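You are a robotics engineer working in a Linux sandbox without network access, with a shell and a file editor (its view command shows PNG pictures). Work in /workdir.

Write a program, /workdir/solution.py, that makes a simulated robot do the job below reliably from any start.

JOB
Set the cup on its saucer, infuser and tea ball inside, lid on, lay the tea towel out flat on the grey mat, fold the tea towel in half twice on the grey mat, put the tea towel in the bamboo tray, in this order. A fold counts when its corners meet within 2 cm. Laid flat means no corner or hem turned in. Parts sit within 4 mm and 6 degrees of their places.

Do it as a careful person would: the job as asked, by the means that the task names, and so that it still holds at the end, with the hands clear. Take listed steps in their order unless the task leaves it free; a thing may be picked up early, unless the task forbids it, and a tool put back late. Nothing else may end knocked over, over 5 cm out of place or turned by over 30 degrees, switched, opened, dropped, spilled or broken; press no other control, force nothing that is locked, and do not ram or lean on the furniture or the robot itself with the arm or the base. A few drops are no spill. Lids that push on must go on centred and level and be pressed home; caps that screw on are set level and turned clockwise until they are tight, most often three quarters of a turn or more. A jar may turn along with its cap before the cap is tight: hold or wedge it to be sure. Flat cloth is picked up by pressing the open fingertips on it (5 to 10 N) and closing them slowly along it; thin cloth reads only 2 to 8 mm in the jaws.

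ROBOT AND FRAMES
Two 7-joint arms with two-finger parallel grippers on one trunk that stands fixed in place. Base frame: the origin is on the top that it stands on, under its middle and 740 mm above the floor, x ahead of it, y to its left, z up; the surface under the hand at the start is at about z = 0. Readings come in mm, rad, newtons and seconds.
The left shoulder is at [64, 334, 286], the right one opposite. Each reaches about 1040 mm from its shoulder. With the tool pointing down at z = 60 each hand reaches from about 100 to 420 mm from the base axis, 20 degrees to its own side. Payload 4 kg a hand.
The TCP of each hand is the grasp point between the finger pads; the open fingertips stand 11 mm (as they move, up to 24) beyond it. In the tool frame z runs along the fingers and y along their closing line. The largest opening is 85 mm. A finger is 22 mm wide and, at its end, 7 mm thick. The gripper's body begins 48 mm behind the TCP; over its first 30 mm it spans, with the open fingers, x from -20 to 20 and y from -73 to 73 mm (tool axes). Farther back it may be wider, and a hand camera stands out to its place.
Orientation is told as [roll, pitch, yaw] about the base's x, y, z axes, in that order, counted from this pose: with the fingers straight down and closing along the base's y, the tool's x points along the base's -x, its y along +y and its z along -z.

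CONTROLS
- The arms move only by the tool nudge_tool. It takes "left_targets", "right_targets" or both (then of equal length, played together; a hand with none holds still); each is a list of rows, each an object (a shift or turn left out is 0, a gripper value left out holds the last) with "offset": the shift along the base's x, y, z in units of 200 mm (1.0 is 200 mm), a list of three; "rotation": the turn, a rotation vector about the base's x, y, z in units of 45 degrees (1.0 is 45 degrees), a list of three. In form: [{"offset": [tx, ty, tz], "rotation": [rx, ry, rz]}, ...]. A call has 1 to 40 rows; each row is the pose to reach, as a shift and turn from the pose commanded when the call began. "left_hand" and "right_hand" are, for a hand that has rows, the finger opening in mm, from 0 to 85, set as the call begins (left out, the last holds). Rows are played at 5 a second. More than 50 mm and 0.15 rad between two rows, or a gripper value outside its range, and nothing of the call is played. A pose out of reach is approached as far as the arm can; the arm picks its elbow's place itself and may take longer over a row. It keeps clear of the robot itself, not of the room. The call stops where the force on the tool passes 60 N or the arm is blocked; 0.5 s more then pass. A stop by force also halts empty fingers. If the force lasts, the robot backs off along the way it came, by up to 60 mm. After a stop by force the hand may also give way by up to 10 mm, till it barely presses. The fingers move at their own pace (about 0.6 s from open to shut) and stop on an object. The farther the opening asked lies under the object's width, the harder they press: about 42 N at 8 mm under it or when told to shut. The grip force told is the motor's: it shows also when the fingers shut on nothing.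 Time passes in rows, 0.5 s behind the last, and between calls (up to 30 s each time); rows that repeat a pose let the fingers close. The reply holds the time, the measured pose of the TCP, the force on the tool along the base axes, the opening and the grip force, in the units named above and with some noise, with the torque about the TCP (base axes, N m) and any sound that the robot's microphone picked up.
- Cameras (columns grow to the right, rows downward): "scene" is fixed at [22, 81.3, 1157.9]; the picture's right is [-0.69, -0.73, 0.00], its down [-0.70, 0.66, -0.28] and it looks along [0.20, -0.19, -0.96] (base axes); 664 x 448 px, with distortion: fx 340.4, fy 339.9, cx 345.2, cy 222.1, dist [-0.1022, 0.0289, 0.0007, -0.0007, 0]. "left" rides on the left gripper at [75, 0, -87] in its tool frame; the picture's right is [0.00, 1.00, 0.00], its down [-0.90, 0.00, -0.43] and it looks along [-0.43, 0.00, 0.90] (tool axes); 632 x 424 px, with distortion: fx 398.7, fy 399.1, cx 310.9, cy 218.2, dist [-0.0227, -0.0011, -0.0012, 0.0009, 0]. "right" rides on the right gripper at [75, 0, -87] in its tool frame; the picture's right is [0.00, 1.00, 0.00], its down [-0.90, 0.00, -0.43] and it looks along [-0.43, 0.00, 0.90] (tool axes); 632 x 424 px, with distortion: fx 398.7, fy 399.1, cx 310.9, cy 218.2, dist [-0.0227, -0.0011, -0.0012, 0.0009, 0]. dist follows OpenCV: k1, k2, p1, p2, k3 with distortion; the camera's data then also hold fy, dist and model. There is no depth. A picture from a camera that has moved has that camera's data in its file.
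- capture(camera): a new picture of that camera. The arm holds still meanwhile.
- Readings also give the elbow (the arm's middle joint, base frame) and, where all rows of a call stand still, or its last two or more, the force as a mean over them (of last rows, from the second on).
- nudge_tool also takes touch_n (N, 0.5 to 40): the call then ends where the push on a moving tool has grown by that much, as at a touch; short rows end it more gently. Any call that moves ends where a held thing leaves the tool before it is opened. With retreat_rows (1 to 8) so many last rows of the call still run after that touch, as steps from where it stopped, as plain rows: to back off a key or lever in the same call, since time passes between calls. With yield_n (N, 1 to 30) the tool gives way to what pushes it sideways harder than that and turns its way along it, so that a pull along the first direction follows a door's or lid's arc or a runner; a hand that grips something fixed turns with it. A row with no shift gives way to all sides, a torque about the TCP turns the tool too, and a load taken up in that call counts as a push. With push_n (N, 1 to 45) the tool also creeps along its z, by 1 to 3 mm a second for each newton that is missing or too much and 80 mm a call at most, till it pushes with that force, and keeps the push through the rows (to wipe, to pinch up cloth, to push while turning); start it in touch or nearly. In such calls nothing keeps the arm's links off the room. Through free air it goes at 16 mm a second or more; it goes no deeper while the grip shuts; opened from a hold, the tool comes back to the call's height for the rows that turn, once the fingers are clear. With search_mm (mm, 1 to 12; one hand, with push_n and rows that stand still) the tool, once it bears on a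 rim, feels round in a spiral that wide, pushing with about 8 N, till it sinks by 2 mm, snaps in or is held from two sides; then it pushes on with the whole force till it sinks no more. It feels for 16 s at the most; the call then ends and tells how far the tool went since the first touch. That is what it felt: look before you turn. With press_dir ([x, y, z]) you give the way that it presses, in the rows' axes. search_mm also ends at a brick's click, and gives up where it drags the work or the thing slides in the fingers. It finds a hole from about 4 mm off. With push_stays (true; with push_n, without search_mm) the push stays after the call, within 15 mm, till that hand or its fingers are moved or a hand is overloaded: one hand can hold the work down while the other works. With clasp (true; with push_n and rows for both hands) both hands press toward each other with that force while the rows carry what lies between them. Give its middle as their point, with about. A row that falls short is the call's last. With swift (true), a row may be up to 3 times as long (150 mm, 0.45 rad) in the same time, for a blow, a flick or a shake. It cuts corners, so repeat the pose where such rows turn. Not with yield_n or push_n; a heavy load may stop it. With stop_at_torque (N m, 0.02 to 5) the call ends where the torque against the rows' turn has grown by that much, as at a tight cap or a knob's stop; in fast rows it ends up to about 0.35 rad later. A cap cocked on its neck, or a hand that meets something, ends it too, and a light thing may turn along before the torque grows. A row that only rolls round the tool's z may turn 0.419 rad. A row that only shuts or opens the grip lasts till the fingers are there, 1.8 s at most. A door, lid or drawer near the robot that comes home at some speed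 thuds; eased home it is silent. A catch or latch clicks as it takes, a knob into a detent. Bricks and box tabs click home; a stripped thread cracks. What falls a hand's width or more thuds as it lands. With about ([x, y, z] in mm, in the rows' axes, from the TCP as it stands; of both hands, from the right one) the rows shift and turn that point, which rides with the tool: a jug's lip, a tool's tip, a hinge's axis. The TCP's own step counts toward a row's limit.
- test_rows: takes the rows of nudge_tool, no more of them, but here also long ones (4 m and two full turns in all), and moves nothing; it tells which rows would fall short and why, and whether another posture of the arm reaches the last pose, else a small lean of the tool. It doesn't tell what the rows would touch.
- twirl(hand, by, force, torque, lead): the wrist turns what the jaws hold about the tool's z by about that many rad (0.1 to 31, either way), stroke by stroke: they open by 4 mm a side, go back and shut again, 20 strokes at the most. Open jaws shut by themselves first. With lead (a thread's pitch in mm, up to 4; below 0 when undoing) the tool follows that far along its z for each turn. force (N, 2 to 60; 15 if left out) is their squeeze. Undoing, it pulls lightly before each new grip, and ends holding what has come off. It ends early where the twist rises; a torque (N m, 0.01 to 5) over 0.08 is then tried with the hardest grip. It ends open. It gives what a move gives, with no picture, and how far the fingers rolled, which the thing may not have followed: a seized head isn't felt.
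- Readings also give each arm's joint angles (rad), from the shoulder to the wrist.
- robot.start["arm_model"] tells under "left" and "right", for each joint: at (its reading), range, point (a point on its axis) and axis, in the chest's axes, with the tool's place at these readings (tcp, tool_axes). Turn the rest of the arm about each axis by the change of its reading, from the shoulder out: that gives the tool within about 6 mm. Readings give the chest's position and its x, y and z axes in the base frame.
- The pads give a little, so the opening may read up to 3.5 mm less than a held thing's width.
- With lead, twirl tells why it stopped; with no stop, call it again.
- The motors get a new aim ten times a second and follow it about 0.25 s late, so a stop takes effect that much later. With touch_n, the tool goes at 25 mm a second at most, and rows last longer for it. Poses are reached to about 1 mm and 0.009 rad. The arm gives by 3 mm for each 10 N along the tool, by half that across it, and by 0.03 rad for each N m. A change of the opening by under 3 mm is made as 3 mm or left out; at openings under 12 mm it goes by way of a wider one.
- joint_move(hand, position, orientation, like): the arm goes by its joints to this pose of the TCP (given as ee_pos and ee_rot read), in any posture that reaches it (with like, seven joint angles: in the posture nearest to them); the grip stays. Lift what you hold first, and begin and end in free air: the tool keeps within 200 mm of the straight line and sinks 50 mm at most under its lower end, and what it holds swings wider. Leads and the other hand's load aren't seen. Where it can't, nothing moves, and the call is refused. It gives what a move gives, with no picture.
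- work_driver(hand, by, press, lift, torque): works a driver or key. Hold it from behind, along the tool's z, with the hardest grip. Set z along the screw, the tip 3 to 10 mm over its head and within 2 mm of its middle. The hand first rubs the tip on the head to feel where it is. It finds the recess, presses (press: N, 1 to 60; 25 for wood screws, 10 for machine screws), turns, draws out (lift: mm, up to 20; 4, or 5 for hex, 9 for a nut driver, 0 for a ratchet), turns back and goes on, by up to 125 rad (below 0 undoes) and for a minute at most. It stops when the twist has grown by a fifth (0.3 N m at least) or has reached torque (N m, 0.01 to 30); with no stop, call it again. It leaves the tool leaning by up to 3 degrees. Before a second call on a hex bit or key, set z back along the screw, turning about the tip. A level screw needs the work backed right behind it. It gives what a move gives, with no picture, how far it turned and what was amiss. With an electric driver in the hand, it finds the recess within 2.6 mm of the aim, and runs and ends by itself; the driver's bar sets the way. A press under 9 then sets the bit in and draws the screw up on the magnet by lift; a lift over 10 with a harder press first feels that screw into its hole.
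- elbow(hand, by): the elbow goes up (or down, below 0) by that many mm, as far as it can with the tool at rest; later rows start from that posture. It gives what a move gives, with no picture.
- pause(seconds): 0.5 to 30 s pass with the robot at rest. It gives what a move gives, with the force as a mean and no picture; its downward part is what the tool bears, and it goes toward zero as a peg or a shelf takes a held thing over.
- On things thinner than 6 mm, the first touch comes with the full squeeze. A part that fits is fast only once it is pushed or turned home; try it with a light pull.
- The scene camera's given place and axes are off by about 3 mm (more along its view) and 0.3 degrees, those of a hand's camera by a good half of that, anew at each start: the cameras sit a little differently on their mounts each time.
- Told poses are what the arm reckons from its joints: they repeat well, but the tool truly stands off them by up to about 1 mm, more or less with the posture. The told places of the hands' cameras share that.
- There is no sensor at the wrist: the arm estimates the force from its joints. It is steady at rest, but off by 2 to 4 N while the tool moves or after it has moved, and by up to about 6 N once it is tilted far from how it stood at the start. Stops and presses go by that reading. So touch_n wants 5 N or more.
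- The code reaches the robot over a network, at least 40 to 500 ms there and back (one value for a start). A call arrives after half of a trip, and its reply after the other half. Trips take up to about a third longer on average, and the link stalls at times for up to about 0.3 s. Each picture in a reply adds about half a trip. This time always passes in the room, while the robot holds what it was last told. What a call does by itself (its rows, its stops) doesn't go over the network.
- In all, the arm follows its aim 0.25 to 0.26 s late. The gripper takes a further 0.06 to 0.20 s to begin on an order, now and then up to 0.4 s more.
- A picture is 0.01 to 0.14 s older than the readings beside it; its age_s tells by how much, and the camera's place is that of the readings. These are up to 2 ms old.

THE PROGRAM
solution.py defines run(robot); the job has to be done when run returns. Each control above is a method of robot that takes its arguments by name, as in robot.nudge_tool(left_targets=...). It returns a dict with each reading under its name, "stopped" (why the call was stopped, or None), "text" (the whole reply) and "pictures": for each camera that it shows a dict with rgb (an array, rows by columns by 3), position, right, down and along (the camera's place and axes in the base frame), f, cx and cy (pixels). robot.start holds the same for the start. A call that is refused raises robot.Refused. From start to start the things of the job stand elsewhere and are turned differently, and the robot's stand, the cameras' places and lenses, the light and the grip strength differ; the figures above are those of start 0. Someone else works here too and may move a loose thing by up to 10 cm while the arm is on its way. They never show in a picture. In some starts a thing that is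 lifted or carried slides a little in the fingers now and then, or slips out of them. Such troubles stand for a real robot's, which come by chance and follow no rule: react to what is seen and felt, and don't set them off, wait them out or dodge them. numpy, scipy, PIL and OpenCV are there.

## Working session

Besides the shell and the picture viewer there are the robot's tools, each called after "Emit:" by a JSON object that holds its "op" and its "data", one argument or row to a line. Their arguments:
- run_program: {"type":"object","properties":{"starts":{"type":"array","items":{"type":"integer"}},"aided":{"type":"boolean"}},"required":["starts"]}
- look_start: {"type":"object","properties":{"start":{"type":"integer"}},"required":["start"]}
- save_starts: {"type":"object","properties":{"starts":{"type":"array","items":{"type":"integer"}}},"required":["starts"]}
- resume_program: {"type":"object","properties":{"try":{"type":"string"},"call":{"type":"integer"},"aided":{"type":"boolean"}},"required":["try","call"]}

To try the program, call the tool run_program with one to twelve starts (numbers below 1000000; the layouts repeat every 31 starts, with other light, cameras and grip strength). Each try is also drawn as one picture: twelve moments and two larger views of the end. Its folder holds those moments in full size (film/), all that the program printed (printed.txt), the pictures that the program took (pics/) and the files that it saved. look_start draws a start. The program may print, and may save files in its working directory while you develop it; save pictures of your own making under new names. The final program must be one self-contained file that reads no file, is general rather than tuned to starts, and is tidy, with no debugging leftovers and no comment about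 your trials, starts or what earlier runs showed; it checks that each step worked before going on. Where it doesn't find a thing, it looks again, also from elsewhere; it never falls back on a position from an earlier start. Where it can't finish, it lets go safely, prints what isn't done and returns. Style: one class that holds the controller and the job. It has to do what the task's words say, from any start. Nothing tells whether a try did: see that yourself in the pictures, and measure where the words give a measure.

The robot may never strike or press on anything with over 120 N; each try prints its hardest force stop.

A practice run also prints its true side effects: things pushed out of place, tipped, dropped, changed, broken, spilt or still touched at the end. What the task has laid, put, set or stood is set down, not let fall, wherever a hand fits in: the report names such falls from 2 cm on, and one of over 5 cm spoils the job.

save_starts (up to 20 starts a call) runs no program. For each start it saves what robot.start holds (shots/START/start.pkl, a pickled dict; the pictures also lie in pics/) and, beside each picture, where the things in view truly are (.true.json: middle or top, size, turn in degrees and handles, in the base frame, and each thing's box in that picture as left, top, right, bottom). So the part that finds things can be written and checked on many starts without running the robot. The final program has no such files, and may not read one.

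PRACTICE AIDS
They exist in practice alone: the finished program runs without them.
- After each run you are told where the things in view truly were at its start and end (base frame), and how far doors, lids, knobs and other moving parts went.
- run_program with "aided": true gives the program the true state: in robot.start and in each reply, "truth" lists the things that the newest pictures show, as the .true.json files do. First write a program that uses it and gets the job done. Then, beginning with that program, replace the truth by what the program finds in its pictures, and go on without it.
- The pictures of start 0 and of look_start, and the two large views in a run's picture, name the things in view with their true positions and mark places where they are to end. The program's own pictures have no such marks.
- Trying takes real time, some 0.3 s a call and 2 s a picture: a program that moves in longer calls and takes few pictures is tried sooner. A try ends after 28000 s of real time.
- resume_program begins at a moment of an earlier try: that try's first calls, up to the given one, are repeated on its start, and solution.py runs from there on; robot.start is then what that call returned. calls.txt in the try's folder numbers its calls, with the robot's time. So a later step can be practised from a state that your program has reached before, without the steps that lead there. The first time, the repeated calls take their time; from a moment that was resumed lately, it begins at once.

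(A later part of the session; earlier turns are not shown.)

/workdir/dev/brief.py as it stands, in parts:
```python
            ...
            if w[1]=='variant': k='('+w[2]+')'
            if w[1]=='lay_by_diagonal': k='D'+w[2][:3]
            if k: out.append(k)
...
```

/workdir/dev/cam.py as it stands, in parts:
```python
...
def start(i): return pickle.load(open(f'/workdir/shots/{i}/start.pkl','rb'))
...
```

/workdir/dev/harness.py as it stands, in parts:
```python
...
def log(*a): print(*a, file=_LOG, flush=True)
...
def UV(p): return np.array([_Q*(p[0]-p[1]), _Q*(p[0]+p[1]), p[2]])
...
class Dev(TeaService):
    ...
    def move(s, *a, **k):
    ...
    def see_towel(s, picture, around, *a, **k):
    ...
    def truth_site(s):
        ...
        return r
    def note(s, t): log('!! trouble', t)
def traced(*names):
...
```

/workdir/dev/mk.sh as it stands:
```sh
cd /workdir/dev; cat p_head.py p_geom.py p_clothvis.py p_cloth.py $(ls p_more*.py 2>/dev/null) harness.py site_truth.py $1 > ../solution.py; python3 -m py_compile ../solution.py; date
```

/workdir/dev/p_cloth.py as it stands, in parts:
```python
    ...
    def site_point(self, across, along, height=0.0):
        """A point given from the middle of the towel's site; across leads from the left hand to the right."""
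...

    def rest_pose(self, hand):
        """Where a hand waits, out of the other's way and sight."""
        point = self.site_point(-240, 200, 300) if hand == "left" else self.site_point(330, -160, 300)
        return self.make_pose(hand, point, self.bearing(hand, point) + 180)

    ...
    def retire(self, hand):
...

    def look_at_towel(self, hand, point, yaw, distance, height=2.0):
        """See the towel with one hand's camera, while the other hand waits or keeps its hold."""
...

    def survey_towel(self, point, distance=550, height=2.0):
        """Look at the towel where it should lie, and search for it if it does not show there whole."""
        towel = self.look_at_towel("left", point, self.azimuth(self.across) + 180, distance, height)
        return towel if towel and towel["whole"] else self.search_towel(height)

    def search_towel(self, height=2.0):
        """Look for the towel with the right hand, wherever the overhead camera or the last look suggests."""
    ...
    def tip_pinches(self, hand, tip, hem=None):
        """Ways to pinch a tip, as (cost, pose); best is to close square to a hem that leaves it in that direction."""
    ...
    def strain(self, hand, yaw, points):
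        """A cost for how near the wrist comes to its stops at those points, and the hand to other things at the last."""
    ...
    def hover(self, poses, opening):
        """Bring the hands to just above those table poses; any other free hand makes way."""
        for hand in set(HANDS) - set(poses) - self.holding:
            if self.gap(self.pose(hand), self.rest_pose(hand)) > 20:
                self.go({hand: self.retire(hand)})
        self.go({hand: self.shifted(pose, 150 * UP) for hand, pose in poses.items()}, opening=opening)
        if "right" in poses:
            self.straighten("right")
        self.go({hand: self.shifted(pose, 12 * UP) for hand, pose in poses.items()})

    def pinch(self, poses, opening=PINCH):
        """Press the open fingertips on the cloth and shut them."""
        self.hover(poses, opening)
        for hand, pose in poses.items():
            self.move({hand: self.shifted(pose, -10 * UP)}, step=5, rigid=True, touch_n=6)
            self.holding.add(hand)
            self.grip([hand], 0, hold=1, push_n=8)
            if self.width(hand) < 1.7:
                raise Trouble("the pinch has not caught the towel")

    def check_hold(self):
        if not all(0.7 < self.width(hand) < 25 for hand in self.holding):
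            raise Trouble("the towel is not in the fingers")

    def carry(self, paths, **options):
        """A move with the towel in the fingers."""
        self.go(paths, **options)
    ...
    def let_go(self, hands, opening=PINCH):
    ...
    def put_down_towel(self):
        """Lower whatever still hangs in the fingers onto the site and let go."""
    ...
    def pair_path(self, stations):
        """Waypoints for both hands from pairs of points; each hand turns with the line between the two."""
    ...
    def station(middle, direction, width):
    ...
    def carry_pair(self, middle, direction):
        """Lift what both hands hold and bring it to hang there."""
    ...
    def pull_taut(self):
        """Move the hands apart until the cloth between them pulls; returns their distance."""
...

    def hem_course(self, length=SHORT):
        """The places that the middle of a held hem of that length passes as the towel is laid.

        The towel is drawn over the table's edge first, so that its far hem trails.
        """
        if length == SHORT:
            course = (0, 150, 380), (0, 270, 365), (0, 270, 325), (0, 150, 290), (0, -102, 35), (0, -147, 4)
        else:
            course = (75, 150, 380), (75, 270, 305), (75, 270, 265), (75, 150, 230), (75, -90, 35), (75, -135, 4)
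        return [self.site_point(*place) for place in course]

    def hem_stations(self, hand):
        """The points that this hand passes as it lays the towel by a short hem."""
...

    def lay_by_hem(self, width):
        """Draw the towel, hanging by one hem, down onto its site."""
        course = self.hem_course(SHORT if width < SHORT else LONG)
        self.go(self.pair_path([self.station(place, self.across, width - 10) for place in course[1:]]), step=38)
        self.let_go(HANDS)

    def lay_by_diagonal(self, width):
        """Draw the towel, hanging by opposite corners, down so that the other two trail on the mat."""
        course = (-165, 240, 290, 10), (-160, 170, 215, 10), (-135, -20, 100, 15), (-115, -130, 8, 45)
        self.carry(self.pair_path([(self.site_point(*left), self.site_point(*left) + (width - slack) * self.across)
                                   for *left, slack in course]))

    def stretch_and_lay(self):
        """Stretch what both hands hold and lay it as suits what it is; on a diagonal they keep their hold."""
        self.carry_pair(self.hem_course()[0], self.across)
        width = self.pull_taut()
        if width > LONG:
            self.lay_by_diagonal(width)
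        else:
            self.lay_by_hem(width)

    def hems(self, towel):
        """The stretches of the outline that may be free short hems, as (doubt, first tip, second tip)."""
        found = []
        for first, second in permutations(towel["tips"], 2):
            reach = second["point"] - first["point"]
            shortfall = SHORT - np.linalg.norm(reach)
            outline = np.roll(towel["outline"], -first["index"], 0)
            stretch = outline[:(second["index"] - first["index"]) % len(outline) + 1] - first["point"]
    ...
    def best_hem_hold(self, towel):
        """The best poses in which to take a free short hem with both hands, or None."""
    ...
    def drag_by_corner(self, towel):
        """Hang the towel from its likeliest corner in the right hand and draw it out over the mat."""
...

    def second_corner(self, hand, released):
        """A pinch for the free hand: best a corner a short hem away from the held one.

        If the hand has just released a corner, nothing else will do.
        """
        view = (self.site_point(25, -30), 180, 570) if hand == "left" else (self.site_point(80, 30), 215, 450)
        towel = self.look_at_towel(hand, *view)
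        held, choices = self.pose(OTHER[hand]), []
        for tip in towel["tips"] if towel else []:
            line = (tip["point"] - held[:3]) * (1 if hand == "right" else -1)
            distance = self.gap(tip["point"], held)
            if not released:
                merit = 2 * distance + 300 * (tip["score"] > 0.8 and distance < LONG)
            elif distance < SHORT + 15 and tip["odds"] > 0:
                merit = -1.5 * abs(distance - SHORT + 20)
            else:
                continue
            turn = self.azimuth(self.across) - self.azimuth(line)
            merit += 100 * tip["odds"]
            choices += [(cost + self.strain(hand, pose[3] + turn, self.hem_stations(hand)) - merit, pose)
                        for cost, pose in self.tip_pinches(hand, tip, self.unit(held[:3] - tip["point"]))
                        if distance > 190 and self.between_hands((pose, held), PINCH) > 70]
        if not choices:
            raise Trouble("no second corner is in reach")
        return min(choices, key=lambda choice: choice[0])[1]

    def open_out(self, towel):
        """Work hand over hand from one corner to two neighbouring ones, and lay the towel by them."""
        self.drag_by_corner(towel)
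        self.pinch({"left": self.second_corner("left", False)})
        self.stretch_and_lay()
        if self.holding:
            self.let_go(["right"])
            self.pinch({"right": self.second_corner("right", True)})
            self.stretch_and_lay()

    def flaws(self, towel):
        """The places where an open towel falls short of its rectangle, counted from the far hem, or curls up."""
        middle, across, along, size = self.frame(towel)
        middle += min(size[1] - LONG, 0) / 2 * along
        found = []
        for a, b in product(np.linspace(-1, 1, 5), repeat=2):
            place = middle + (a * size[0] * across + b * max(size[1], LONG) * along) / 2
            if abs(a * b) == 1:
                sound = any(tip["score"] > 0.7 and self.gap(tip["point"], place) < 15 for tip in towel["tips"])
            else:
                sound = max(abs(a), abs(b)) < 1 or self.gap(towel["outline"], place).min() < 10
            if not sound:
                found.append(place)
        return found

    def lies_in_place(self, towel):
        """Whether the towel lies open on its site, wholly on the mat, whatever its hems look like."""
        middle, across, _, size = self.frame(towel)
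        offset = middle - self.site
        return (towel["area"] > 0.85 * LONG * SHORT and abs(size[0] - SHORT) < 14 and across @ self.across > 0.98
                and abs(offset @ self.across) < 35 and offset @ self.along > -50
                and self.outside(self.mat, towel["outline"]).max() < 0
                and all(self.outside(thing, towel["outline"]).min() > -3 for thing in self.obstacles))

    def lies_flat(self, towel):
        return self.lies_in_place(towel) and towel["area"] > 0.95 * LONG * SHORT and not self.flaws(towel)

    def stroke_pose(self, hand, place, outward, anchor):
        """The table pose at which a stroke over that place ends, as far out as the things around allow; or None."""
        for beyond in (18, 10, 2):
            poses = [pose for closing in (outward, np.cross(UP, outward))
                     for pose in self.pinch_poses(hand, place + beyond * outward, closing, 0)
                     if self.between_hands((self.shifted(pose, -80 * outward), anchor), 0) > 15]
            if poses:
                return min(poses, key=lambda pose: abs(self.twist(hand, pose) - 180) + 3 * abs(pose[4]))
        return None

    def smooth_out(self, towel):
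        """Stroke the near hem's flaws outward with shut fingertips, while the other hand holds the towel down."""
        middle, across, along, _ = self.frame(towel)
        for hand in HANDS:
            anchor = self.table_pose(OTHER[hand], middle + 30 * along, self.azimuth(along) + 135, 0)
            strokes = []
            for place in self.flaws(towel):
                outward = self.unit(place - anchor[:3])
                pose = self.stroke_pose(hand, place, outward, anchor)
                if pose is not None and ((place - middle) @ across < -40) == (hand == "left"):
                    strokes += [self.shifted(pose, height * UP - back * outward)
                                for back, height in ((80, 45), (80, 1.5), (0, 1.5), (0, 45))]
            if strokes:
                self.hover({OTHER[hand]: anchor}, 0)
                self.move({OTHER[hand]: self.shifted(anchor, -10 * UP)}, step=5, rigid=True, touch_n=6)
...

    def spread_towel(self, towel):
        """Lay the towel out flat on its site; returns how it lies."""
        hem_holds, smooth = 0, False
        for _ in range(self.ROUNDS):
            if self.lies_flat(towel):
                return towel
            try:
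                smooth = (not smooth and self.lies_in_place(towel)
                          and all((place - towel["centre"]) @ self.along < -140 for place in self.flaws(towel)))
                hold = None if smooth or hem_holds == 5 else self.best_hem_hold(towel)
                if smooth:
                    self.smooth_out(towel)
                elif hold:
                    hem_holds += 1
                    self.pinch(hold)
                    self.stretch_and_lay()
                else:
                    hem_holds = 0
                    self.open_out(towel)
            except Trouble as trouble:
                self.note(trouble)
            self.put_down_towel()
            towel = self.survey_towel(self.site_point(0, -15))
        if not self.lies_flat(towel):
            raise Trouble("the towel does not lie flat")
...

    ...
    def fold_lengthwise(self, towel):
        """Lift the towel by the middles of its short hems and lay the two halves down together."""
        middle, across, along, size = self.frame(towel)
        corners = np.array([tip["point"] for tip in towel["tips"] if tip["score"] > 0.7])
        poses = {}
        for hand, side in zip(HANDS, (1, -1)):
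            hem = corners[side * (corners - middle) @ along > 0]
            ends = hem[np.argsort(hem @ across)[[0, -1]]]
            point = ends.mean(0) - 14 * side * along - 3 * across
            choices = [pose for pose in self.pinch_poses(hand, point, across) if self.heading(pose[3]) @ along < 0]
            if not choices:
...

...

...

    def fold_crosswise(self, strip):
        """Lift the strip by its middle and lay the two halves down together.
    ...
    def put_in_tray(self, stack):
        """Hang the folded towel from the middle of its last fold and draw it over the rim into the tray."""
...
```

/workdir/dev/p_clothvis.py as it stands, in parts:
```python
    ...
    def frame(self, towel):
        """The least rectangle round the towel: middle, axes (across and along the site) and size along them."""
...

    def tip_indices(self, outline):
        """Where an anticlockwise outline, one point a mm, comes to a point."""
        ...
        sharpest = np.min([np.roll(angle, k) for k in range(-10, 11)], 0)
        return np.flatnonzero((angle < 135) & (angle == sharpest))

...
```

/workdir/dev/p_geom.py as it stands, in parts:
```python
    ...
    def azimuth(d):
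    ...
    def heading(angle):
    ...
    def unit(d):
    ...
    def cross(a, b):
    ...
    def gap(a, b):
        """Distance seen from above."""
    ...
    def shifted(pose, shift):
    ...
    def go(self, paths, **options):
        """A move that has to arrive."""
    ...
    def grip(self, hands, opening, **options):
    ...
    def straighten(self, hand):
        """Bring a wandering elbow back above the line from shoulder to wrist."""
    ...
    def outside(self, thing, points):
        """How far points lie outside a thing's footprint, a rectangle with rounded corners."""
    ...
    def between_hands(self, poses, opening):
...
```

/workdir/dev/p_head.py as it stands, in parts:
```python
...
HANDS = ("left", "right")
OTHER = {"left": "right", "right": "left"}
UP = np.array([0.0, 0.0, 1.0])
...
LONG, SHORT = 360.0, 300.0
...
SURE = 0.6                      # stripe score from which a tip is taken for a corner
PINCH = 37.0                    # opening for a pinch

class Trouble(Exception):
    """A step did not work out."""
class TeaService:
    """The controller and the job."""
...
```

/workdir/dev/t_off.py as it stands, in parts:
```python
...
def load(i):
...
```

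```bash
cd /workdir/dev; mkdir -p old/056; cp p_*.py harness.py old/056/; cat > ed.py <<'E'
import re
class F:
    def __init__(f,n): f.n=n; f.s=open(n).read()
    def __enter__(f): return f
    def __exit__(f,t,*a):
        if t is None: open(f.n,'w').write(f.s)
    def rep(f,a,b):
        assert f.s.count(a)==1,(f.s.count(a),a); f.s=f.s.replace(a,b)
    def method(f,name,new):
        m=re.search(r'(    @staticmethod\n)?    def '+name+r'\(.*?(?=\n    def |\n    @|\n    # ---|\Z)',f.s,re.S); assert m,name
        f.s=f.s[:m.start()]+new.lstrip('\n')+f.s[m.end()+(0 if new else 1):]
E
python3 - <<'E'
from ed import F
with F('p_cloth.py') as f:
    f.rep('self.site_point(-240, 200, 300) if','self.site_point(-250, 330, 240) if')
    f.rep('''        if "right" in poses:
            self.straighten("right")
''','''        for hand in poses:
            self.straighten(hand)
''')
    f.method('hover','')
    f.method('pinch','''
    def pinch(self, poses, opening=PINCH):
        """Press the open fingertips on the cloth and shut them; any other free hand makes way."""
        for hand in set(HANDS) - set(poses) - self.holding:
            if self.gap(self.pose(hand), self.rest_pose(hand)) > 20:
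                self.go({hand: self.retire(hand)})
        self.go({hand: self.shifted(pose, 150 * UP) for hand, pose in poses.items()}, opening=opening)
        for hand in poses:
            self.straighten(hand)
        self.go({hand: self.shifted(pose, 12 * UP) for hand, pose in poses.items()})
        for hand, pose in poses.items():
            self.holding.add(hand)
            self.move({hand: self.shifted(pose, -10 * UP)}, step=5, rigid=True, touch_n=6)
            self.grip([hand], 0, hold=1, push_n=8)
            self.check_hold()
''')
    f.method('hem_course','''
    def hem_course(self):
        """The places that the middle of a held short hem passes as the towel is laid.

        The towel is drawn over the table's edge first, so that its far hem trails.
        """
        return [self.site_point(0, along, height)
                for along, height in ((150, 380), (270, 365), (270, 325), (150, 290), (-102, 35), (-140, 20))]
''')
    f.method('lay_by_hem','''
    def lay_by_hem(self, width):
        """Draw the towel, hanging by a short hem, down onto its site; the opened fingers sweep that hem outward."""
        self.go(self.pair_path([self.station(place, self.across, width - 10) for place in self.hem_course()[1:]]), step=38)
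        self.grip(HANDS, PINCH)
        self.holding.clear()
        self.move({hand: [self.shifted(self.pose(hand), -ahead * self.along - 10 * UP) for ahead in (10, 52)]
                   for hand in HANDS}, step=18)
''')
    f.method('lay_by_diagonal','''
    def lay_for_next_corner(self, width):
        """Draw the towel, hanging by a diagonal or a long hem, down so that a free corner trails onto the site."""
        if width > LONG:
            turn, course = 0, ((-165, 240, 290, 10), (-160, 170, 215, 10), (-135, -20, 100, 15), (-115, -130, 8, 45))
        else:
            turn, course = -35, ((125, 213, 330, 10), (50, 105, 235, 10), (-89, -93, 35, 10), (-115, -130, 8, 10))
        direction = self.heading(self.azimuth(self.across) + turn)
        self.carry(self.pair_path([(self.site_point(*left), self.site_point(*left) + (width - slack) * direction)
                                   for *left, slack in course]))
''')
    f.method('stretch_and_lay','''
    def stretch_and_lay(self):
        """Stretch what both hands hold and lay the towel by it, once it is a short hem.

        Until then the right hand moves on from corner to corner, while the left one keeps its hold.
        """
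        for _ in range(4):
            self.carry_pair(self.hem_course()[0], self.across)
            width = self.pull_taut()
            if width < SHORT:
                return self.lay_by_hem(width)
            self.lay_for_next_corner(width)
            self.let_go(["right"])
            self.pinch({"right": self.second_corner("right")})
        raise Trouble("no short hem comes to hand")
''')
    f.method('second_corner','''
    def second_corner(self, hand):
        """A pinch for the free hand: best a corner a short hem away from the held one.

        The left hand, which begins, may also take the far end; the right one takes a corner that trails.
        """
        view = (self.site_point(25, -30), 180, 570) if hand == "left" else (self.site_point(70, 40), 215, 450)
        towel = self.look_at_towel(hand, *view)
        held, choices = self.pose(OTHER[hand]), []
        for tip in towel["tips"] if towel else []:
            line = (tip["point"] - held[:3]) * (1 if hand == "right" else -1)
            distance = self.gap(tip["point"], held)
            if hand == "left":
                merit = 2 * distance + 300 * (tip["score"] > 0.8 and distance < LONG)
            elif line @ self.along > 120:
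                merit = -2 * abs(distance - SHORT + 20)
            else:
                continue
            turn = self.azimuth(self.across) - self.azimuth(line)
            merit += 100 * tip["odds"]
            choices += [(cost + self.strain(hand, pose[3] + turn, self.hem_stations(hand)) - merit, pose)
                        for cost, pose in self.tip_pinches(hand, tip, self.unit(held[:3] - tip["point"]))
                        if distance > 180 and self.between_hands((pose, held), PINCH) > 30]
        if not choices:
            raise Trouble("no second corner is in reach")
        return min(choices, key=lambda choice: choice[0])[1]
''')
    for n in ('open_out','flaws','lies_in_place','stroke_pose','smooth_out'): f.method(n,'')
    f.method('lies_flat','''
    def lies_flat(self, towel, tolerance):
        """Whether the towel lies open on its site, and no corner or hem falls short by more than the tolerance."""
        middle, across, _, size = self.frame(towel)
        offset, outline = middle - self.site, towel["outline"]
        if (np.abs(size - [SHORT, LONG]).max() > 15 or across @ self.across < 0.98
                or abs(offset @ self.across) > 35 or offset @ self.along < -50 or self.outside(self.mat, outline).max() > 0):
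            return False
        corners = self.corners(towel)
        sides = self.gap(corners, np.roll(corners, -1, 0))
        border = np.linspace(corners, np.roll(corners, -1, 0), 12, endpoint=False).reshape(-1, 1, 3)
        return (self.gap(border, outline).min(1).max() < tolerance
                and (sides - [SHORT, LONG, SHORT, LONG]).reshape(2, 2).mean(0).min() > -6 - tolerance)
''')
    f.method('spread_towel','''
    def spread_towel(self, towel):
        """Lay the towel out flat on its site; returns how it lies.

        It is laid again by a hem for as long as that helps, else it is shaken out from one corner.
        """
        lays, before = 0, 0.0
        for _ in range(ROUNDS):
            if self.lies_flat(towel, min(5 + 0.7 * lays, 10)):
                return towel
            share = towel["area"] / (LONG * SHORT)
            hold = self.best_hem_hold(towel) if share > min(before + 0.02, 0.9) else None
            lays, before = lays + (share > 0.9), share if hold else 0.0
            try:
                if not hold:
                    self.drag_by_corner(towel)
                self.pinch(hold or {"left": self.second_corner("left")})
                self.stretch_and_lay()
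            except Trouble as trouble:
                self.note(trouble)
            self.put_down_towel()
            towel = self.survey_towel(self.site_point(0, 5))
        raise Trouble("the towel does not lie flat")
''')
    f.rep('distance=550','distance=570')
    f.rep('''        corners = np.array([tip["point"] for tip in towel["tips"] if tip["score"] > 0.7])
        poses = {}
        for hand, side in zip(HANDS, (1, -1)):
            hem = corners[side * (corners - middle) @ along > 0]
            ends = hem[np.argsort(hem @ across)[[0, -1]]]
            point = ends.mean(0) - 14 * side * along - 3 * across
''','''        corners, poses = self.corners(towel), {}
        for hand, side, hem in zip(HANDS, (1, -1), (corners[2:], corners[:2])):
            point = hem.mean(0) - 12 * side * along - 3 * across
''')
    f.rep('''        middle, across, along, size = self.frame(towel)
        corners, poses''','''        middle, across, along, _ = self.frame(towel)
        corners, poses''')
with F('p_clothvis.py') as f:
    f.rep('(angle < 135)','(angle < 145)')
    f.rep('''    def tip_indices(''','''    def corners(self, towel):
        """Where the middle parts of the towel's four sides would meet, anticlockwise from the near left."""
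        middle, across, along, size = self.frame(towel)
        points = np.stack([(towel["outline"] - middle) @ axis for axis in (across, along)], 1)
        lines = []
        for axis, side in ((0, -1), (1, -1), (0, 1), (1, 1)):
            part = points[(side * points[:, axis] > 0) & (np.abs(points[:, 1 - axis]) < 0.36 * size[1 - axis])]
            slope, offset = np.polyfit(part[:, 1 - axis], part[:, axis], 1)
            lines.append([*np.roll([1, -slope], axis), -offset])
        meets = np.cross(lines, np.roll(lines, -1, 0))
        return middle + meets[:, :2] / meets[:, 2:] @ [across, along]

    def tip_indices(''')
with F('p_head.py') as f:
    f.rep('''PINCH = 37.0 ''','''ROUNDS = 16                     # lays of the towel at the most, to get it flat
PINCH = 37.0 ''')
with F('harness.py') as f:
    i=f.s.index('    def lies_flat'); j=f.s.index('    def note(')
    f.s=f.s[:i]+'''    def lies_flat(s, t, tol):
        r = super().lies_flat(t, tol); x = s.things.get('tea towel')
        if s.state['time_s'] > getattr(s, 'LIMIT', 1e9) and not r: raise Trouble('time')
        if t['area'] > .85*LONG*SHORT:
            f = s.frame(t); c = s.corners(t); true = ''
            if x and s.tr:
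                cs = np.array(x['own_corners']); k = [np.argmin(s.gap(cs, p)) for p in c]
                true = ' '.join('%d/%d' % ((p-cs[i])@s.unit(p-f[0]), cs[i][2]) for p, i in zip(c, k))
            log('   FLAT?', r, x and x['lies_open'], 'tol %.1f' % tol, s.gap(c, np.roll(c, -1, 0)).round(), UV(f[0]-s.site)[:2].round(), 'az %.0f' % s.azimuth(f[1]), 'gaps', s.gap(c[:, None], t['outline']).min(1).round(), true)
        return r
'''+f.s[j:]
with F('brief.py') as f:
    f.rep("""if w[1]=='lay_by_diagonal': k='D'+w[2][:3]""","""if w[1]=='lay_for_next_corner': k=('D' if float(w[2])>360 else 'L')+w[2][:3]""")
E
cat > x1.py <<'E'
traced('drag_by_corner','stretch_and_lay','pinch','pull_taut','lay_for_next_corner','lay_by_hem','search_towel','fold_lengthwise','fold_crosswise','put_in_tray','second_corner','best_hem_hold')
def experiment(s):
    s.truth_site(); s.LIMIT=330
    try:
        s.put_in_tray(s.fold_crosswise(s.fold_lengthwise(s.spread_towel(s.search_towel())))); log('DONE'); print('DONE')
    except Trouble as t:
        log('!! end',t); print(t); s.put_down_towel()
E
bash mk.sh x1.py; cat > t_off2.py <<'E'
from t_off import *
m,s=load(1)
for f in sorted(glob.glob('/workdir/runs/056_start1[1468]/v*.pkl')):
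    D=pickle.load(open(f,'rb'))
    if not D['open'] or D['open']<.95 or 'fingers' not in D['picture']: continue
    t=m.TeaService.see_towel(s,D['picture'],D['around'])
    if t['whole']: print(f[-20:-4],[tol for tol in (5,6,7,8,10) if s.lies_flat(t,tol)][:1],end='; ')
s.pinch(s.best_hem_hold(t)); W=[430,330,275]; s.pull_taut=lambda:W.pop(0)
D=pickle.load(open(glob.glob('/workdir/runs/056_start8/v*_72.pkl')[0],'rb')); tri=m.TeaService.see_towel(s,D['picture'],D['around']); s.see_towel=lambda *a:tri
s.stretch_and_lay(); s.put_down_towel()
s.survey_towel=lambda *a:t; s.check_fold=lambda t,w:t; s.fold_lengthwise(t)
E
python3 t_off2.py; grep -v FLAT /tmp/f_start1/log.txt | sed 's/ F\[[^]]*\]//g; s/ E\[[^]]*\]//' | grep -A1 -E ">> (lay|pinch|second)" | cut -c1-140
```

```text
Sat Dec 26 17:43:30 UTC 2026
6_start11/v08_49 [6]; 6_start11/v09_58 [10]; 6_start11/v13_78 []; 6_start11/v14_92 [10]; _start11/v18_112 [5]; _start11/v22_127 [5]; _start11/v23_143 [5]; 6_start14/v09_73 [8]; 6_start14/v13_93 [7]; _start14/v14_109 [6]; _start14/v15_111 [5]; _start14/v16_115 [5]; 6_start16/v07_40 [7]; 6_start16/v08_54 [5]; 6_start16/v11_72 [5]; _start16/v15_101 [7]; 6_start18/v11_53 [5]; 6_start18/v15_68 [5]; 6_start18/v19_90 [5]; _start18/v23_105 [5]; _start18/v27_125 [8]; _start18/v31_140 [8]; _start18/v35_160 [5]; >> pinch
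#1 t=4.4  L[248.8 291.7 150. ] tw180 [-0.  0.] w37.0 R[521.1 291.8 150. ] tw118 [-0.  0.] w37.0
--
>> lay_for_next_corner 430
#9 t=18.4  L[281.4  -1.6   8. ] tw212 [-0.  0.] w2.4 R[666.4  -1.6   8. ] tw155 [-0.  0.] w2.4
--
>> second_corner right
#12 t=21.8  R[666.4  -1.6 160. ] tw155 [-0.  0.] w37.0
--
>> pinch
#15 t=27.0  R[534.  177.2 150. ] tw154 [-0.  0.] w37.0
--
>> lay_for_next_corner 330
#21 t=39.4  L[281.4  -1.6   8. ] tw142 [-5.  5.] w2.4 R[ 543.5 -185.1    8. ] tw137 [-0.  0.] w2.4
--
>> second_corner right
#24 t=42.8  R[ 543.5 -185.1  160. ] tw137 [-0.  0.] w37.0
--
>> pinch
#27 t=49.0  R[534.  177.2 150. ] tw154 [-0.  0.] w37.0
--
>> lay_by_hem 275
#33 t=62.0  L[263.9 -11.6  20. ] tw108 [-10.  10.] w2.4 R[528.9 -11.6  20. ] tw138 [-0.  0.] w2.4
--
>> pinch
#36 t=70.4  L[382.4 296.6 150. ] tw268 [-0.  0.] w37.0 R[382.6 -31.1 152.8] tw214 [15.  0.] w37.0
```

View /workdir/start0/pics/000_scene.png

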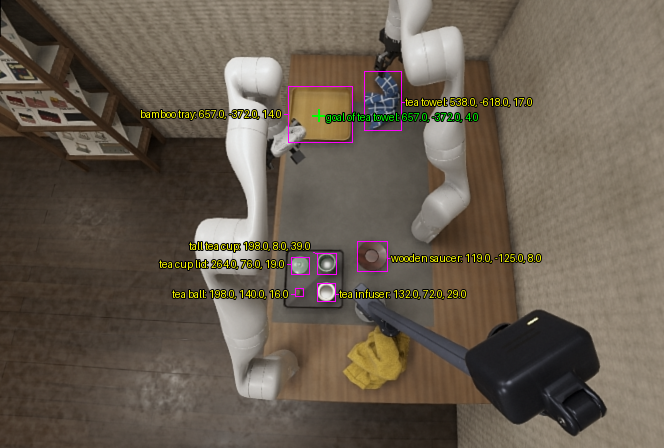

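```bash
cd /workdir/dev; ls; wc -l p_*.py harness.py x1.py; cat mk.sh; cat x1.py; cat p_head.py
```

```text
brief.py
brief.sh
cam.py
counter
e1.py
e2.py
e3.py
e4.py
e5.py
ed.py
fake.py
fk.py
flat.py
flatrows.pkl
harness.py
last.sh
lib0.py
lib1.py
lib2.py
mk.sh
o.png
old
p_cloth.py
p_clothvis.py
p_geom.py
p_head.py
pics.py
s0.png
s12.png
s24.png
sheet.py
site_truth.py
t_corner.py
t_cov.py
t_flat.py
t_off.py
t_off2.py
t_tips.py
tips.npy
truths.pkl
vis.py
vs.py
vs2.py
x1.py
x2.py
x3.py
xlib.py
xx.py
  408 p_cloth.py
   89 p_clothvis.py
  288 p_geom.py
   51 p_head.py
   87 harness.py
    7 x1.py
  930 total
cd /workdir/dev; cat p_head.py p_geom.py p_clothvis.py p_cloth.py $(ls p_more*.py 2>/dev/null) harness.py site_truth.py $1 > ../solution.py; python3 -m py_compile ../solution.py; date
traced('drag_by_corner','stretch_and_lay','pinch','pull_taut','lay_for_next_corner','lay_by_hem','search_towel','fold_lengthwise','fold_crosswise','put_in_tray','second_corner','best_hem_hold')
def experiment(s):
    s.truth_site(); s.LIMIT=330
    try:
        s.put_in_tray(s.fold_crosswise(s.fold_lengthwise(s.spread_towel(s.search_towel())))); log('DONE'); print('DONE')
    except Trouble as t:
        log('!! end',t); print(t); s.put_down_towel()
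"""Assemble a tea cup on its saucer, then spread, fold and put away a tea towel.

Lengths are in mm and angles in degrees, in the robot's base frame. A hand's pose
is the vector [x, y, z, yaw, pitch, roll] of its shut fingertips: pitch leans the
fingers toward the azimuth yaw (away from the hand camera) and roll leans them
along their closing line.
"""
from itertools import permutations, product

import cv2
import numpy as np
from scipy.spatial.transform import Rotation

HANDS = ("left", "right")
OTHER = {"left": "right", "right": "left"}
UP = np.array([0.0, 0.0, 1.0])

# The robot.
TOOL_DOWN = np.diag([-1.0, 1.0, -1.0])
TIP = 24.0                      # shut fingertips beyond the TCP
WRIST = 334.0                   # wrist joint behind the fingertips
UPPER_ARM, FOREARM = 421.0, 314.0
CAMERA_PLACE = np.array([75.0, 0.0, -87.0 - TIP])
CAMERA_AXIS = np.array([-0.43, 0.0, 0.903])
OPEN = 85.0

# The towel: its sides, and where along a side the first white stripe runs.
LONG, SHORT = 360.0, 300.0
STRIPE = 0.08
SURE = 0.6                      # stripe score from which a tip is taken for a corner
ROUNDS = 16                     # lays of the towel at the most, to get it flat
PINCH = 37.0                    # opening for a pinch


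class Trouble(Exception):
    """A step did not work out."""


class TeaService:
    """The controller and the job."""

    def __init__(self, robot):
        self.robot = robot
        self.state = robot.start
        self.shoulder = {"left": np.array([60.0, 330.0, 286.0]), "right": np.array([60.0, -330.0, 286.0])}
        self.holding = set()
        self.random = np.random.default_rng(0)

    @staticmethod
    def note(trouble):
        print(f"Trying again: {trouble}.")
```

```bash
cd /workdir/dev; cat p_geom.py
```

```text
    # ------------------------------------------------------------------ geometry

    @staticmethod
    def azimuth(d):
        return np.degrees(np.arctan2(d[1], d[0]))

    @staticmethod
    def heading(angle):
        return np.array([np.cos(np.radians(angle)), np.sin(np.radians(angle)), 0.0])

    @staticmethod
    def wrapped(angle):
        return (angle + 180) % 360 - 180

    @staticmethod
    def unit(d):
        return d / max(np.linalg.norm(d), 1e-9)

    @staticmethod
    def cross(a, b):
        return a[..., 0] * b[..., 1] - a[..., 1] * b[..., 0]

    @staticmethod
    def gap(a, b):
        """Distance seen from above."""
        return np.hypot(a[..., 0] - b[..., 0], a[..., 1] - b[..., 1])

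    @staticmethod
    def axes(pose):
        """The tool's axes, as columns."""
        turn = Rotation.from_euler("z", pose[3], degrees=True)
        lean = Rotation.from_rotvec([pose[5], -pose[4], 0.0], degrees=True)
        return (turn * lean).as_matrix() @ TOOL_DOWN

    @staticmethod
    def fingers(pose):
        """The direction in which the fingers point, for one pose or many."""
        yaw, pitch, roll = np.radians(pose[..., 3]), np.radians(pose[..., 4]), np.radians(pose[..., 5])
        lean = np.hypot(pitch, roll)
        k = np.sinc(lean / np.pi)
        return np.stack([k * (pitch * np.cos(yaw) - roll * np.sin(yaw)),
                         k * (pitch * np.sin(yaw) + roll * np.cos(yaw)), -np.cos(lean)], -1)

    def bearing(self, hand, point):
        return self.azimuth(point[:3] - self.shoulder[hand])

    def twist(self, hand, pose):
        """Yaw counted from the arm's own direction; the wrist has its stops at 0 and 360."""
        return pose[3] - self.bearing(hand, pose)

    def make_pose(self, hand, point, yaw, pitch=0.0, roll=0.0):
        bearing = self.bearing(hand, point)
        return np.array([*point[:3], bearing + (yaw - bearing) % 360, pitch, roll])

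    def in_reach(self, hand, pose):
        """Whether elbow and wrist stay inside their ranges, for one pose or many."""
        along = self.fingers(pose)
        wrist = pose[..., :3] - WRIST * along - self.shoulder[hand]
        span, out = np.linalg.norm(wrist, axis=-1), np.hypot(wrist[..., 0], wrist[..., 1])
        bend = np.arccos(np.clip((FOREARM ** 2 + span ** 2 - UPPER_ARM ** 2) / (2 * FOREARM * span), -1, 1))
        slope = np.arctan2(wrist[..., 2], out) - bend
        outward = (wrist[..., :2] * along[..., :2]).sum(-1) / out
        straightness = outward * np.cos(slope) + along[..., 2] * np.sin(slope)
        return (span > 266) & (span < 710) & (straightness > np.cos(np.radians(108)))

    def eased(self, hand, pose):
        """The pose, turned and leaned as little as it takes to bring it into reach."""
        pose = pose.copy()
        pose[3] = self.bearing(hand, pose) + np.clip(self.twist(hand, pose), 22, 338)
        outward = self.heading(-self.twist(hand, pose))[:2]
        leans = np.arange(0, 80, 0.5)
        tries = np.tile(pose, (2 * len(leans), 1))
        tries[:, 4:] += np.stack([leans, -leans], 1).reshape(-1, 1) * outward
        return tries[np.argmax(self.in_reach(hand, tries))]

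    @staticmethod
    def shifted(pose, shift):
        return pose + np.r_[shift, 0.0, 0.0, 0.0]

    # -------------------------------------------------------------------- motion

    def command(self, name, **arguments):
        reply = getattr(self.robot, name)(**arguments)
        if "left_ee_pos" in reply:
            self.state = reply
        return reply

    def pose(self, hand):
        turn = Rotation.from_euler("xyz", self.state[hand + "_ee_rot"])
        x, y, z, w = turn.as_quat()
        yaw = 2 * np.degrees(np.arctan2(z, w))
        lean = (Rotation.from_euler("z", -yaw, degrees=True) * turn).as_rotvec(degrees=True)
        tip = np.array(self.state[hand + "_ee_pos"]) - TIP * turn.apply(UP)
        return self.make_pose(hand, tip, yaw, -lean[1], lean[0])

    def width(self, hand):
        return self.state[hand + "_gripper_width"]

    def rows_through(self, paths, step, rigid):
        """Poses, one for each row and hand, that lead through the given waypoints in step."""
        rows = {hand: [self.pose(hand)] for hand in paths}
        for leg in range(max(len(path) for path in paths.values())):
            ends = {hand: path[min(leg, len(path) - 1)] for hand, path in paths.items()}
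            if not rigid:
                ends = {hand: self.eased(hand, end) for hand, end in ends.items()}
            count = 1
            while True:
                pieces, worst = {}, 0.0
                for hand, end in ends.items():
                    piece = list(np.linspace(rows[hand][-1], end, count + 1))
                    if not rigid:
                        piece[1:-1] = [self.eased(hand, pose) for pose in piece[1:-1]]
                    change = np.diff(piece, axis=0)
                    tcp = np.array(piece)[:, :3] - TIP * self.fingers(np.array(piece))
                    turn = np.hypot(np.abs(change[:, 3]), np.linalg.norm(change[:, 4:], axis=1))
                    worst = max(worst, np.linalg.norm(np.diff(tcp, axis=0), axis=1).max() / step, turn.max() / 7.8)
                    pieces[hand] = piece[1:]
                if worst <= 1:
                    break
                if count > 150:
                    raise Trouble("no smooth way for the arm")
                count = max(count + 1, int(count * min(worst, 8)))
            for hand, piece in pieces.items():
                rows[hand] += piece
        return rows

    def move(self, paths, step=47.0, opening=None, hold=0, rigid=False, **options):
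        """Lead each hand through its waypoints. Returns why the move was stopped, if it was.

        Unless rigid is set, a hand may lean a little to keep within reach.
        """
        paths = {hand: list(np.atleast_2d(path)) for hand, path in paths.items()}
        rows = {hand: poses + poses[-1:] * hold for hand, poses in self.rows_through(paths, step, rigid).items()}
        for first in range(0, max(len(poses) for poses in rows.values()) - 1, 40):
            arguments, goals = dict(options), {}
            for hand, poses in rows.items():
                frames = [self.axes(pose) for pose in poses[first:first + 41]]
                tcps = [pose[:3] - TIP * frame[:, 2] for pose, frame in zip(poses[first:], frames)]
                arguments[hand + "_targets"] = [
                    {"offset": ((tcp - tcps[0]) / 200).tolist(),
                     "rotation": (Rotation.from_matrix(frame @ frames[0].T).as_rotvec(degrees=True) / 45).tolist()}
                    for tcp, frame in zip(tcps[1:], frames[1:])]
                goals[hand] = poses[first + len(frames) - 1]
                if opening is not None:
                    arguments[hand + "_hand"] = float(opening)
            stopped = self.command("nudge_tool", **arguments)["stopped"]
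            if stopped:
                return stopped
            if "push_n" not in options and any(
                    np.linalg.norm(self.pose(hand)[:3] - goal[:3]) > 12 for hand, goal in goals.items()):
                return "fell short"
        return None

    def go(self, paths, **options):
        """A move that has to arrive."""
        stopped = self.move(paths, **options)
        if stopped:
            raise Trouble(stopped)

    def grip(self, hands, opening, **options):
        self.move({hand: self.pose(hand) for hand in hands}, opening=opening, rigid=True, **options)

    def raised(self, hand, height):
        """The hand's present pose, but at least that high."""
        pose = self.pose(hand)
        pose[2] = max(pose[2], height)
        return pose

    def straighten(self, hand):
        """Bring a wandering elbow back above the line from shoulder to wrist."""
        joints = self.state[hand + "_joint angles"]
        if abs(joints[2]) < 0.7:
            return
        pose, mirror = self.pose(hand), 1 if hand == "right" else -1
        like = [mirror * np.radians(self.bearing(hand, pose)), 0.45, 0.0, 1.35, 0.0, 1.35,
                mirror * np.radians(self.twist(hand, pose) - 180)]
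        try:
            self.command("joint_move", hand=hand, position=self.state[hand + "_ee_pos"],
                         orientation=self.state[hand + "_ee_rot"], like=like)
        except self.robot.Refused:
            self.command("elbow", hand=hand, by=200)

    # ------------------------------------------------------------- keeping clear

    def hand_shape(self, pose, opening):
        """Centres and radii of balls that cover the fingers, the camera and the wrist."""
        half = opening / 2
        paired = ((0, half + 3, -12, 12), (0, half + 8, -34, 14), (0, half / 2 + 34, -64, 21),
                  (0, 42, -98, 30), (78, 30, -115, 28))
        balls = np.array([[x, side * y, z, radius] for x, y, z, radius in paired for side in (1, -1)]
                         + [[0, 0, -back, 48] for back in (160, 220, 280, WRIST)])
        return pose[:3] + balls[:, :3] @ self.axes(pose).T, balls[:, 3]

    def outside(self, thing, points):
        """How far points lie outside a thing's footprint, a rectangle with rounded corners."""
        offset = points - thing["centre"]
        local = np.stack([offset @ self.heading(thing["yaw"] + turn) for turn in (0, 90)], -1)
        excess = np.abs(local) - thing["half"] + thing["rounding"]
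        return np.linalg.norm(np.maximum(excess, 0), axis=-1) + np.minimum(excess.max(-1), 0) - thing["rounding"]

    def clearance(self, pose, opening, things):
        """The least distance between a hand and any of the things."""
        centres, radii = self.hand_shape(pose, opening)
        return min((np.hypot(np.maximum(self.outside(thing, centres), 0),
                             np.maximum(centres[:, 2] - thing["top"], 0)) - radii).min() for thing in things)

    def between_hands(self, poses, opening):
        (first, radii), (second, others) = (self.hand_shape(pose, opening) for pose in poses)
        return (np.linalg.norm(first[:, None] - second, axis=-1) - radii[:, None] - others).min()

    def cleared(self, hand, pose, opening):
        """The pose, leaned as little as it takes to keep the hand off the things around."""
        for lean in range(0, 36, 7):
            tries = [pose + np.r_[0, 0, 0, 0, lean * self.heading(way)[:2]] for way in range(0, 360, 45)]
            room = [self.clearance(one, opening, self.obstacles) if self.in_reach(hand, one) else -1 for one in tries]
            if max(room) > 3:
                return tries[np.argmax(room)]
        return pose

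    @staticmethod
    def block(centre, yaw, half, rounding, top):
        return {"centre": np.r_[centre[:2], 0.0], "yaw": yaw, "half": np.array(half), "rounding": rounding, "top": top}

    def post(self, centre, radius, top):
        return self.block(centre, 0.0, radius, radius, top)

    # ------------------------------------------------------------------- cameras

    def capture(self, camera):
        return self.command("capture", camera=camera)["pictures"][camera]

    @staticmethod
    def project(picture, points):
        """Pixel places of points of the base frame."""
        ray = points - picture["position"]
        depth = np.maximum(ray @ picture["along"], 1e-3)
        x = np.clip(ray @ picture["right"] / depth, -1.5, 1.5)
        y = np.clip(ray @ picture["down"] / depth, -1.5, 1.5)
        k1, k2, p1, p2, k3 = picture.get("dist", np.zeros(5))
        r2 = x * x + y * y
        radial = 1 + r2 * (k1 + r2 * (k2 + r2 * k3))
        column = picture["f"] * (x * radial + 2 * p1 * x * y + p2 * (r2 + 2 * x * x)) + picture["cx"]
        row = picture.get("fy", picture["f"]) * (y * radial + p1 * (r2 + 2 * y * y) + 2 * p2 * x * y) + picture["cy"]
        return np.stack([column, row], -1)

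    @staticmethod
    def sample(image, places):
        places = places.astype(np.float32)
        return cv2.remap(image, places[..., 0], places[..., 1], cv2.INTER_LINEAR)

    def top_view(self, picture, centre, half, scale=1.0):
        """The level plane through centre, as seen from above, and which part of it the picture shows.

        Returns the image, the mask and the place of the image's first pixel; columns run along x
        and rows along y, scale mm each.
        """
        origin = np.asarray(centre, float) - [half, half, 0]
        count = int(2 * half / scale)
        x, y = np.meshgrid(*[np.arange(0, count + 4, 4) * scale] * 2)
        coarse = self.project(picture, origin + np.stack([x, y, 0 * x], -1)).astype(np.float32)
        pixels = self.sample(coarse, np.stack(np.meshgrid(*[np.arange(count) / 4] * 2), -1))
        seen = np.zeros(picture["rgb"].shape[:2], np.uint8)
        seen[2:-2, 2:-2] = 1
        for outline in picture.get("fingers", []):
            cv2.fillConvexPoly(seen, outline, 0)
        return self.sample(picture["rgb"], pixels), self.sample(seen, pixels) > 0, origin

    def hand_picture(self, hand):
        """A picture of the hand's camera, with the outlines of the fingers in it."""
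        picture = dict(self.capture(hand))
        pose, inner = self.pose(hand), self.width(hand) / 2 - 1
        tips = -13 * (self.width(hand) / OPEN) ** 3 + 2
        solid = np.array([[x, y, z] for x in (-13, 13)
                          for y, z in ((inner, tips), (inner + 11, tips), (inner, -65), (inner + 55, -65))])
        picture["fingers"] = [
            cv2.convexHull(self.project(picture, pose[:3] + (solid * [1, side, 1]) @ self.axes(pose).T).astype(np.int32))
            for side in (1, -1)]
        return picture

    def view_pose(self, hand, point, yaw, distance, pitch=-20.0):
        """A pose from which the point shows in the middle of the picture's unhidden part."""
        pose = self.make_pose(hand, point, yaw, pitch)
        sight = self.unit(CAMERA_AXIS + [0.06, 0.0, 0.03])
        for _ in range(8):
            pose[:3] = point - self.axes(pose) @ (CAMERA_PLACE + distance * sight)
            pose = self.eased(hand, pose)
        return pose
```

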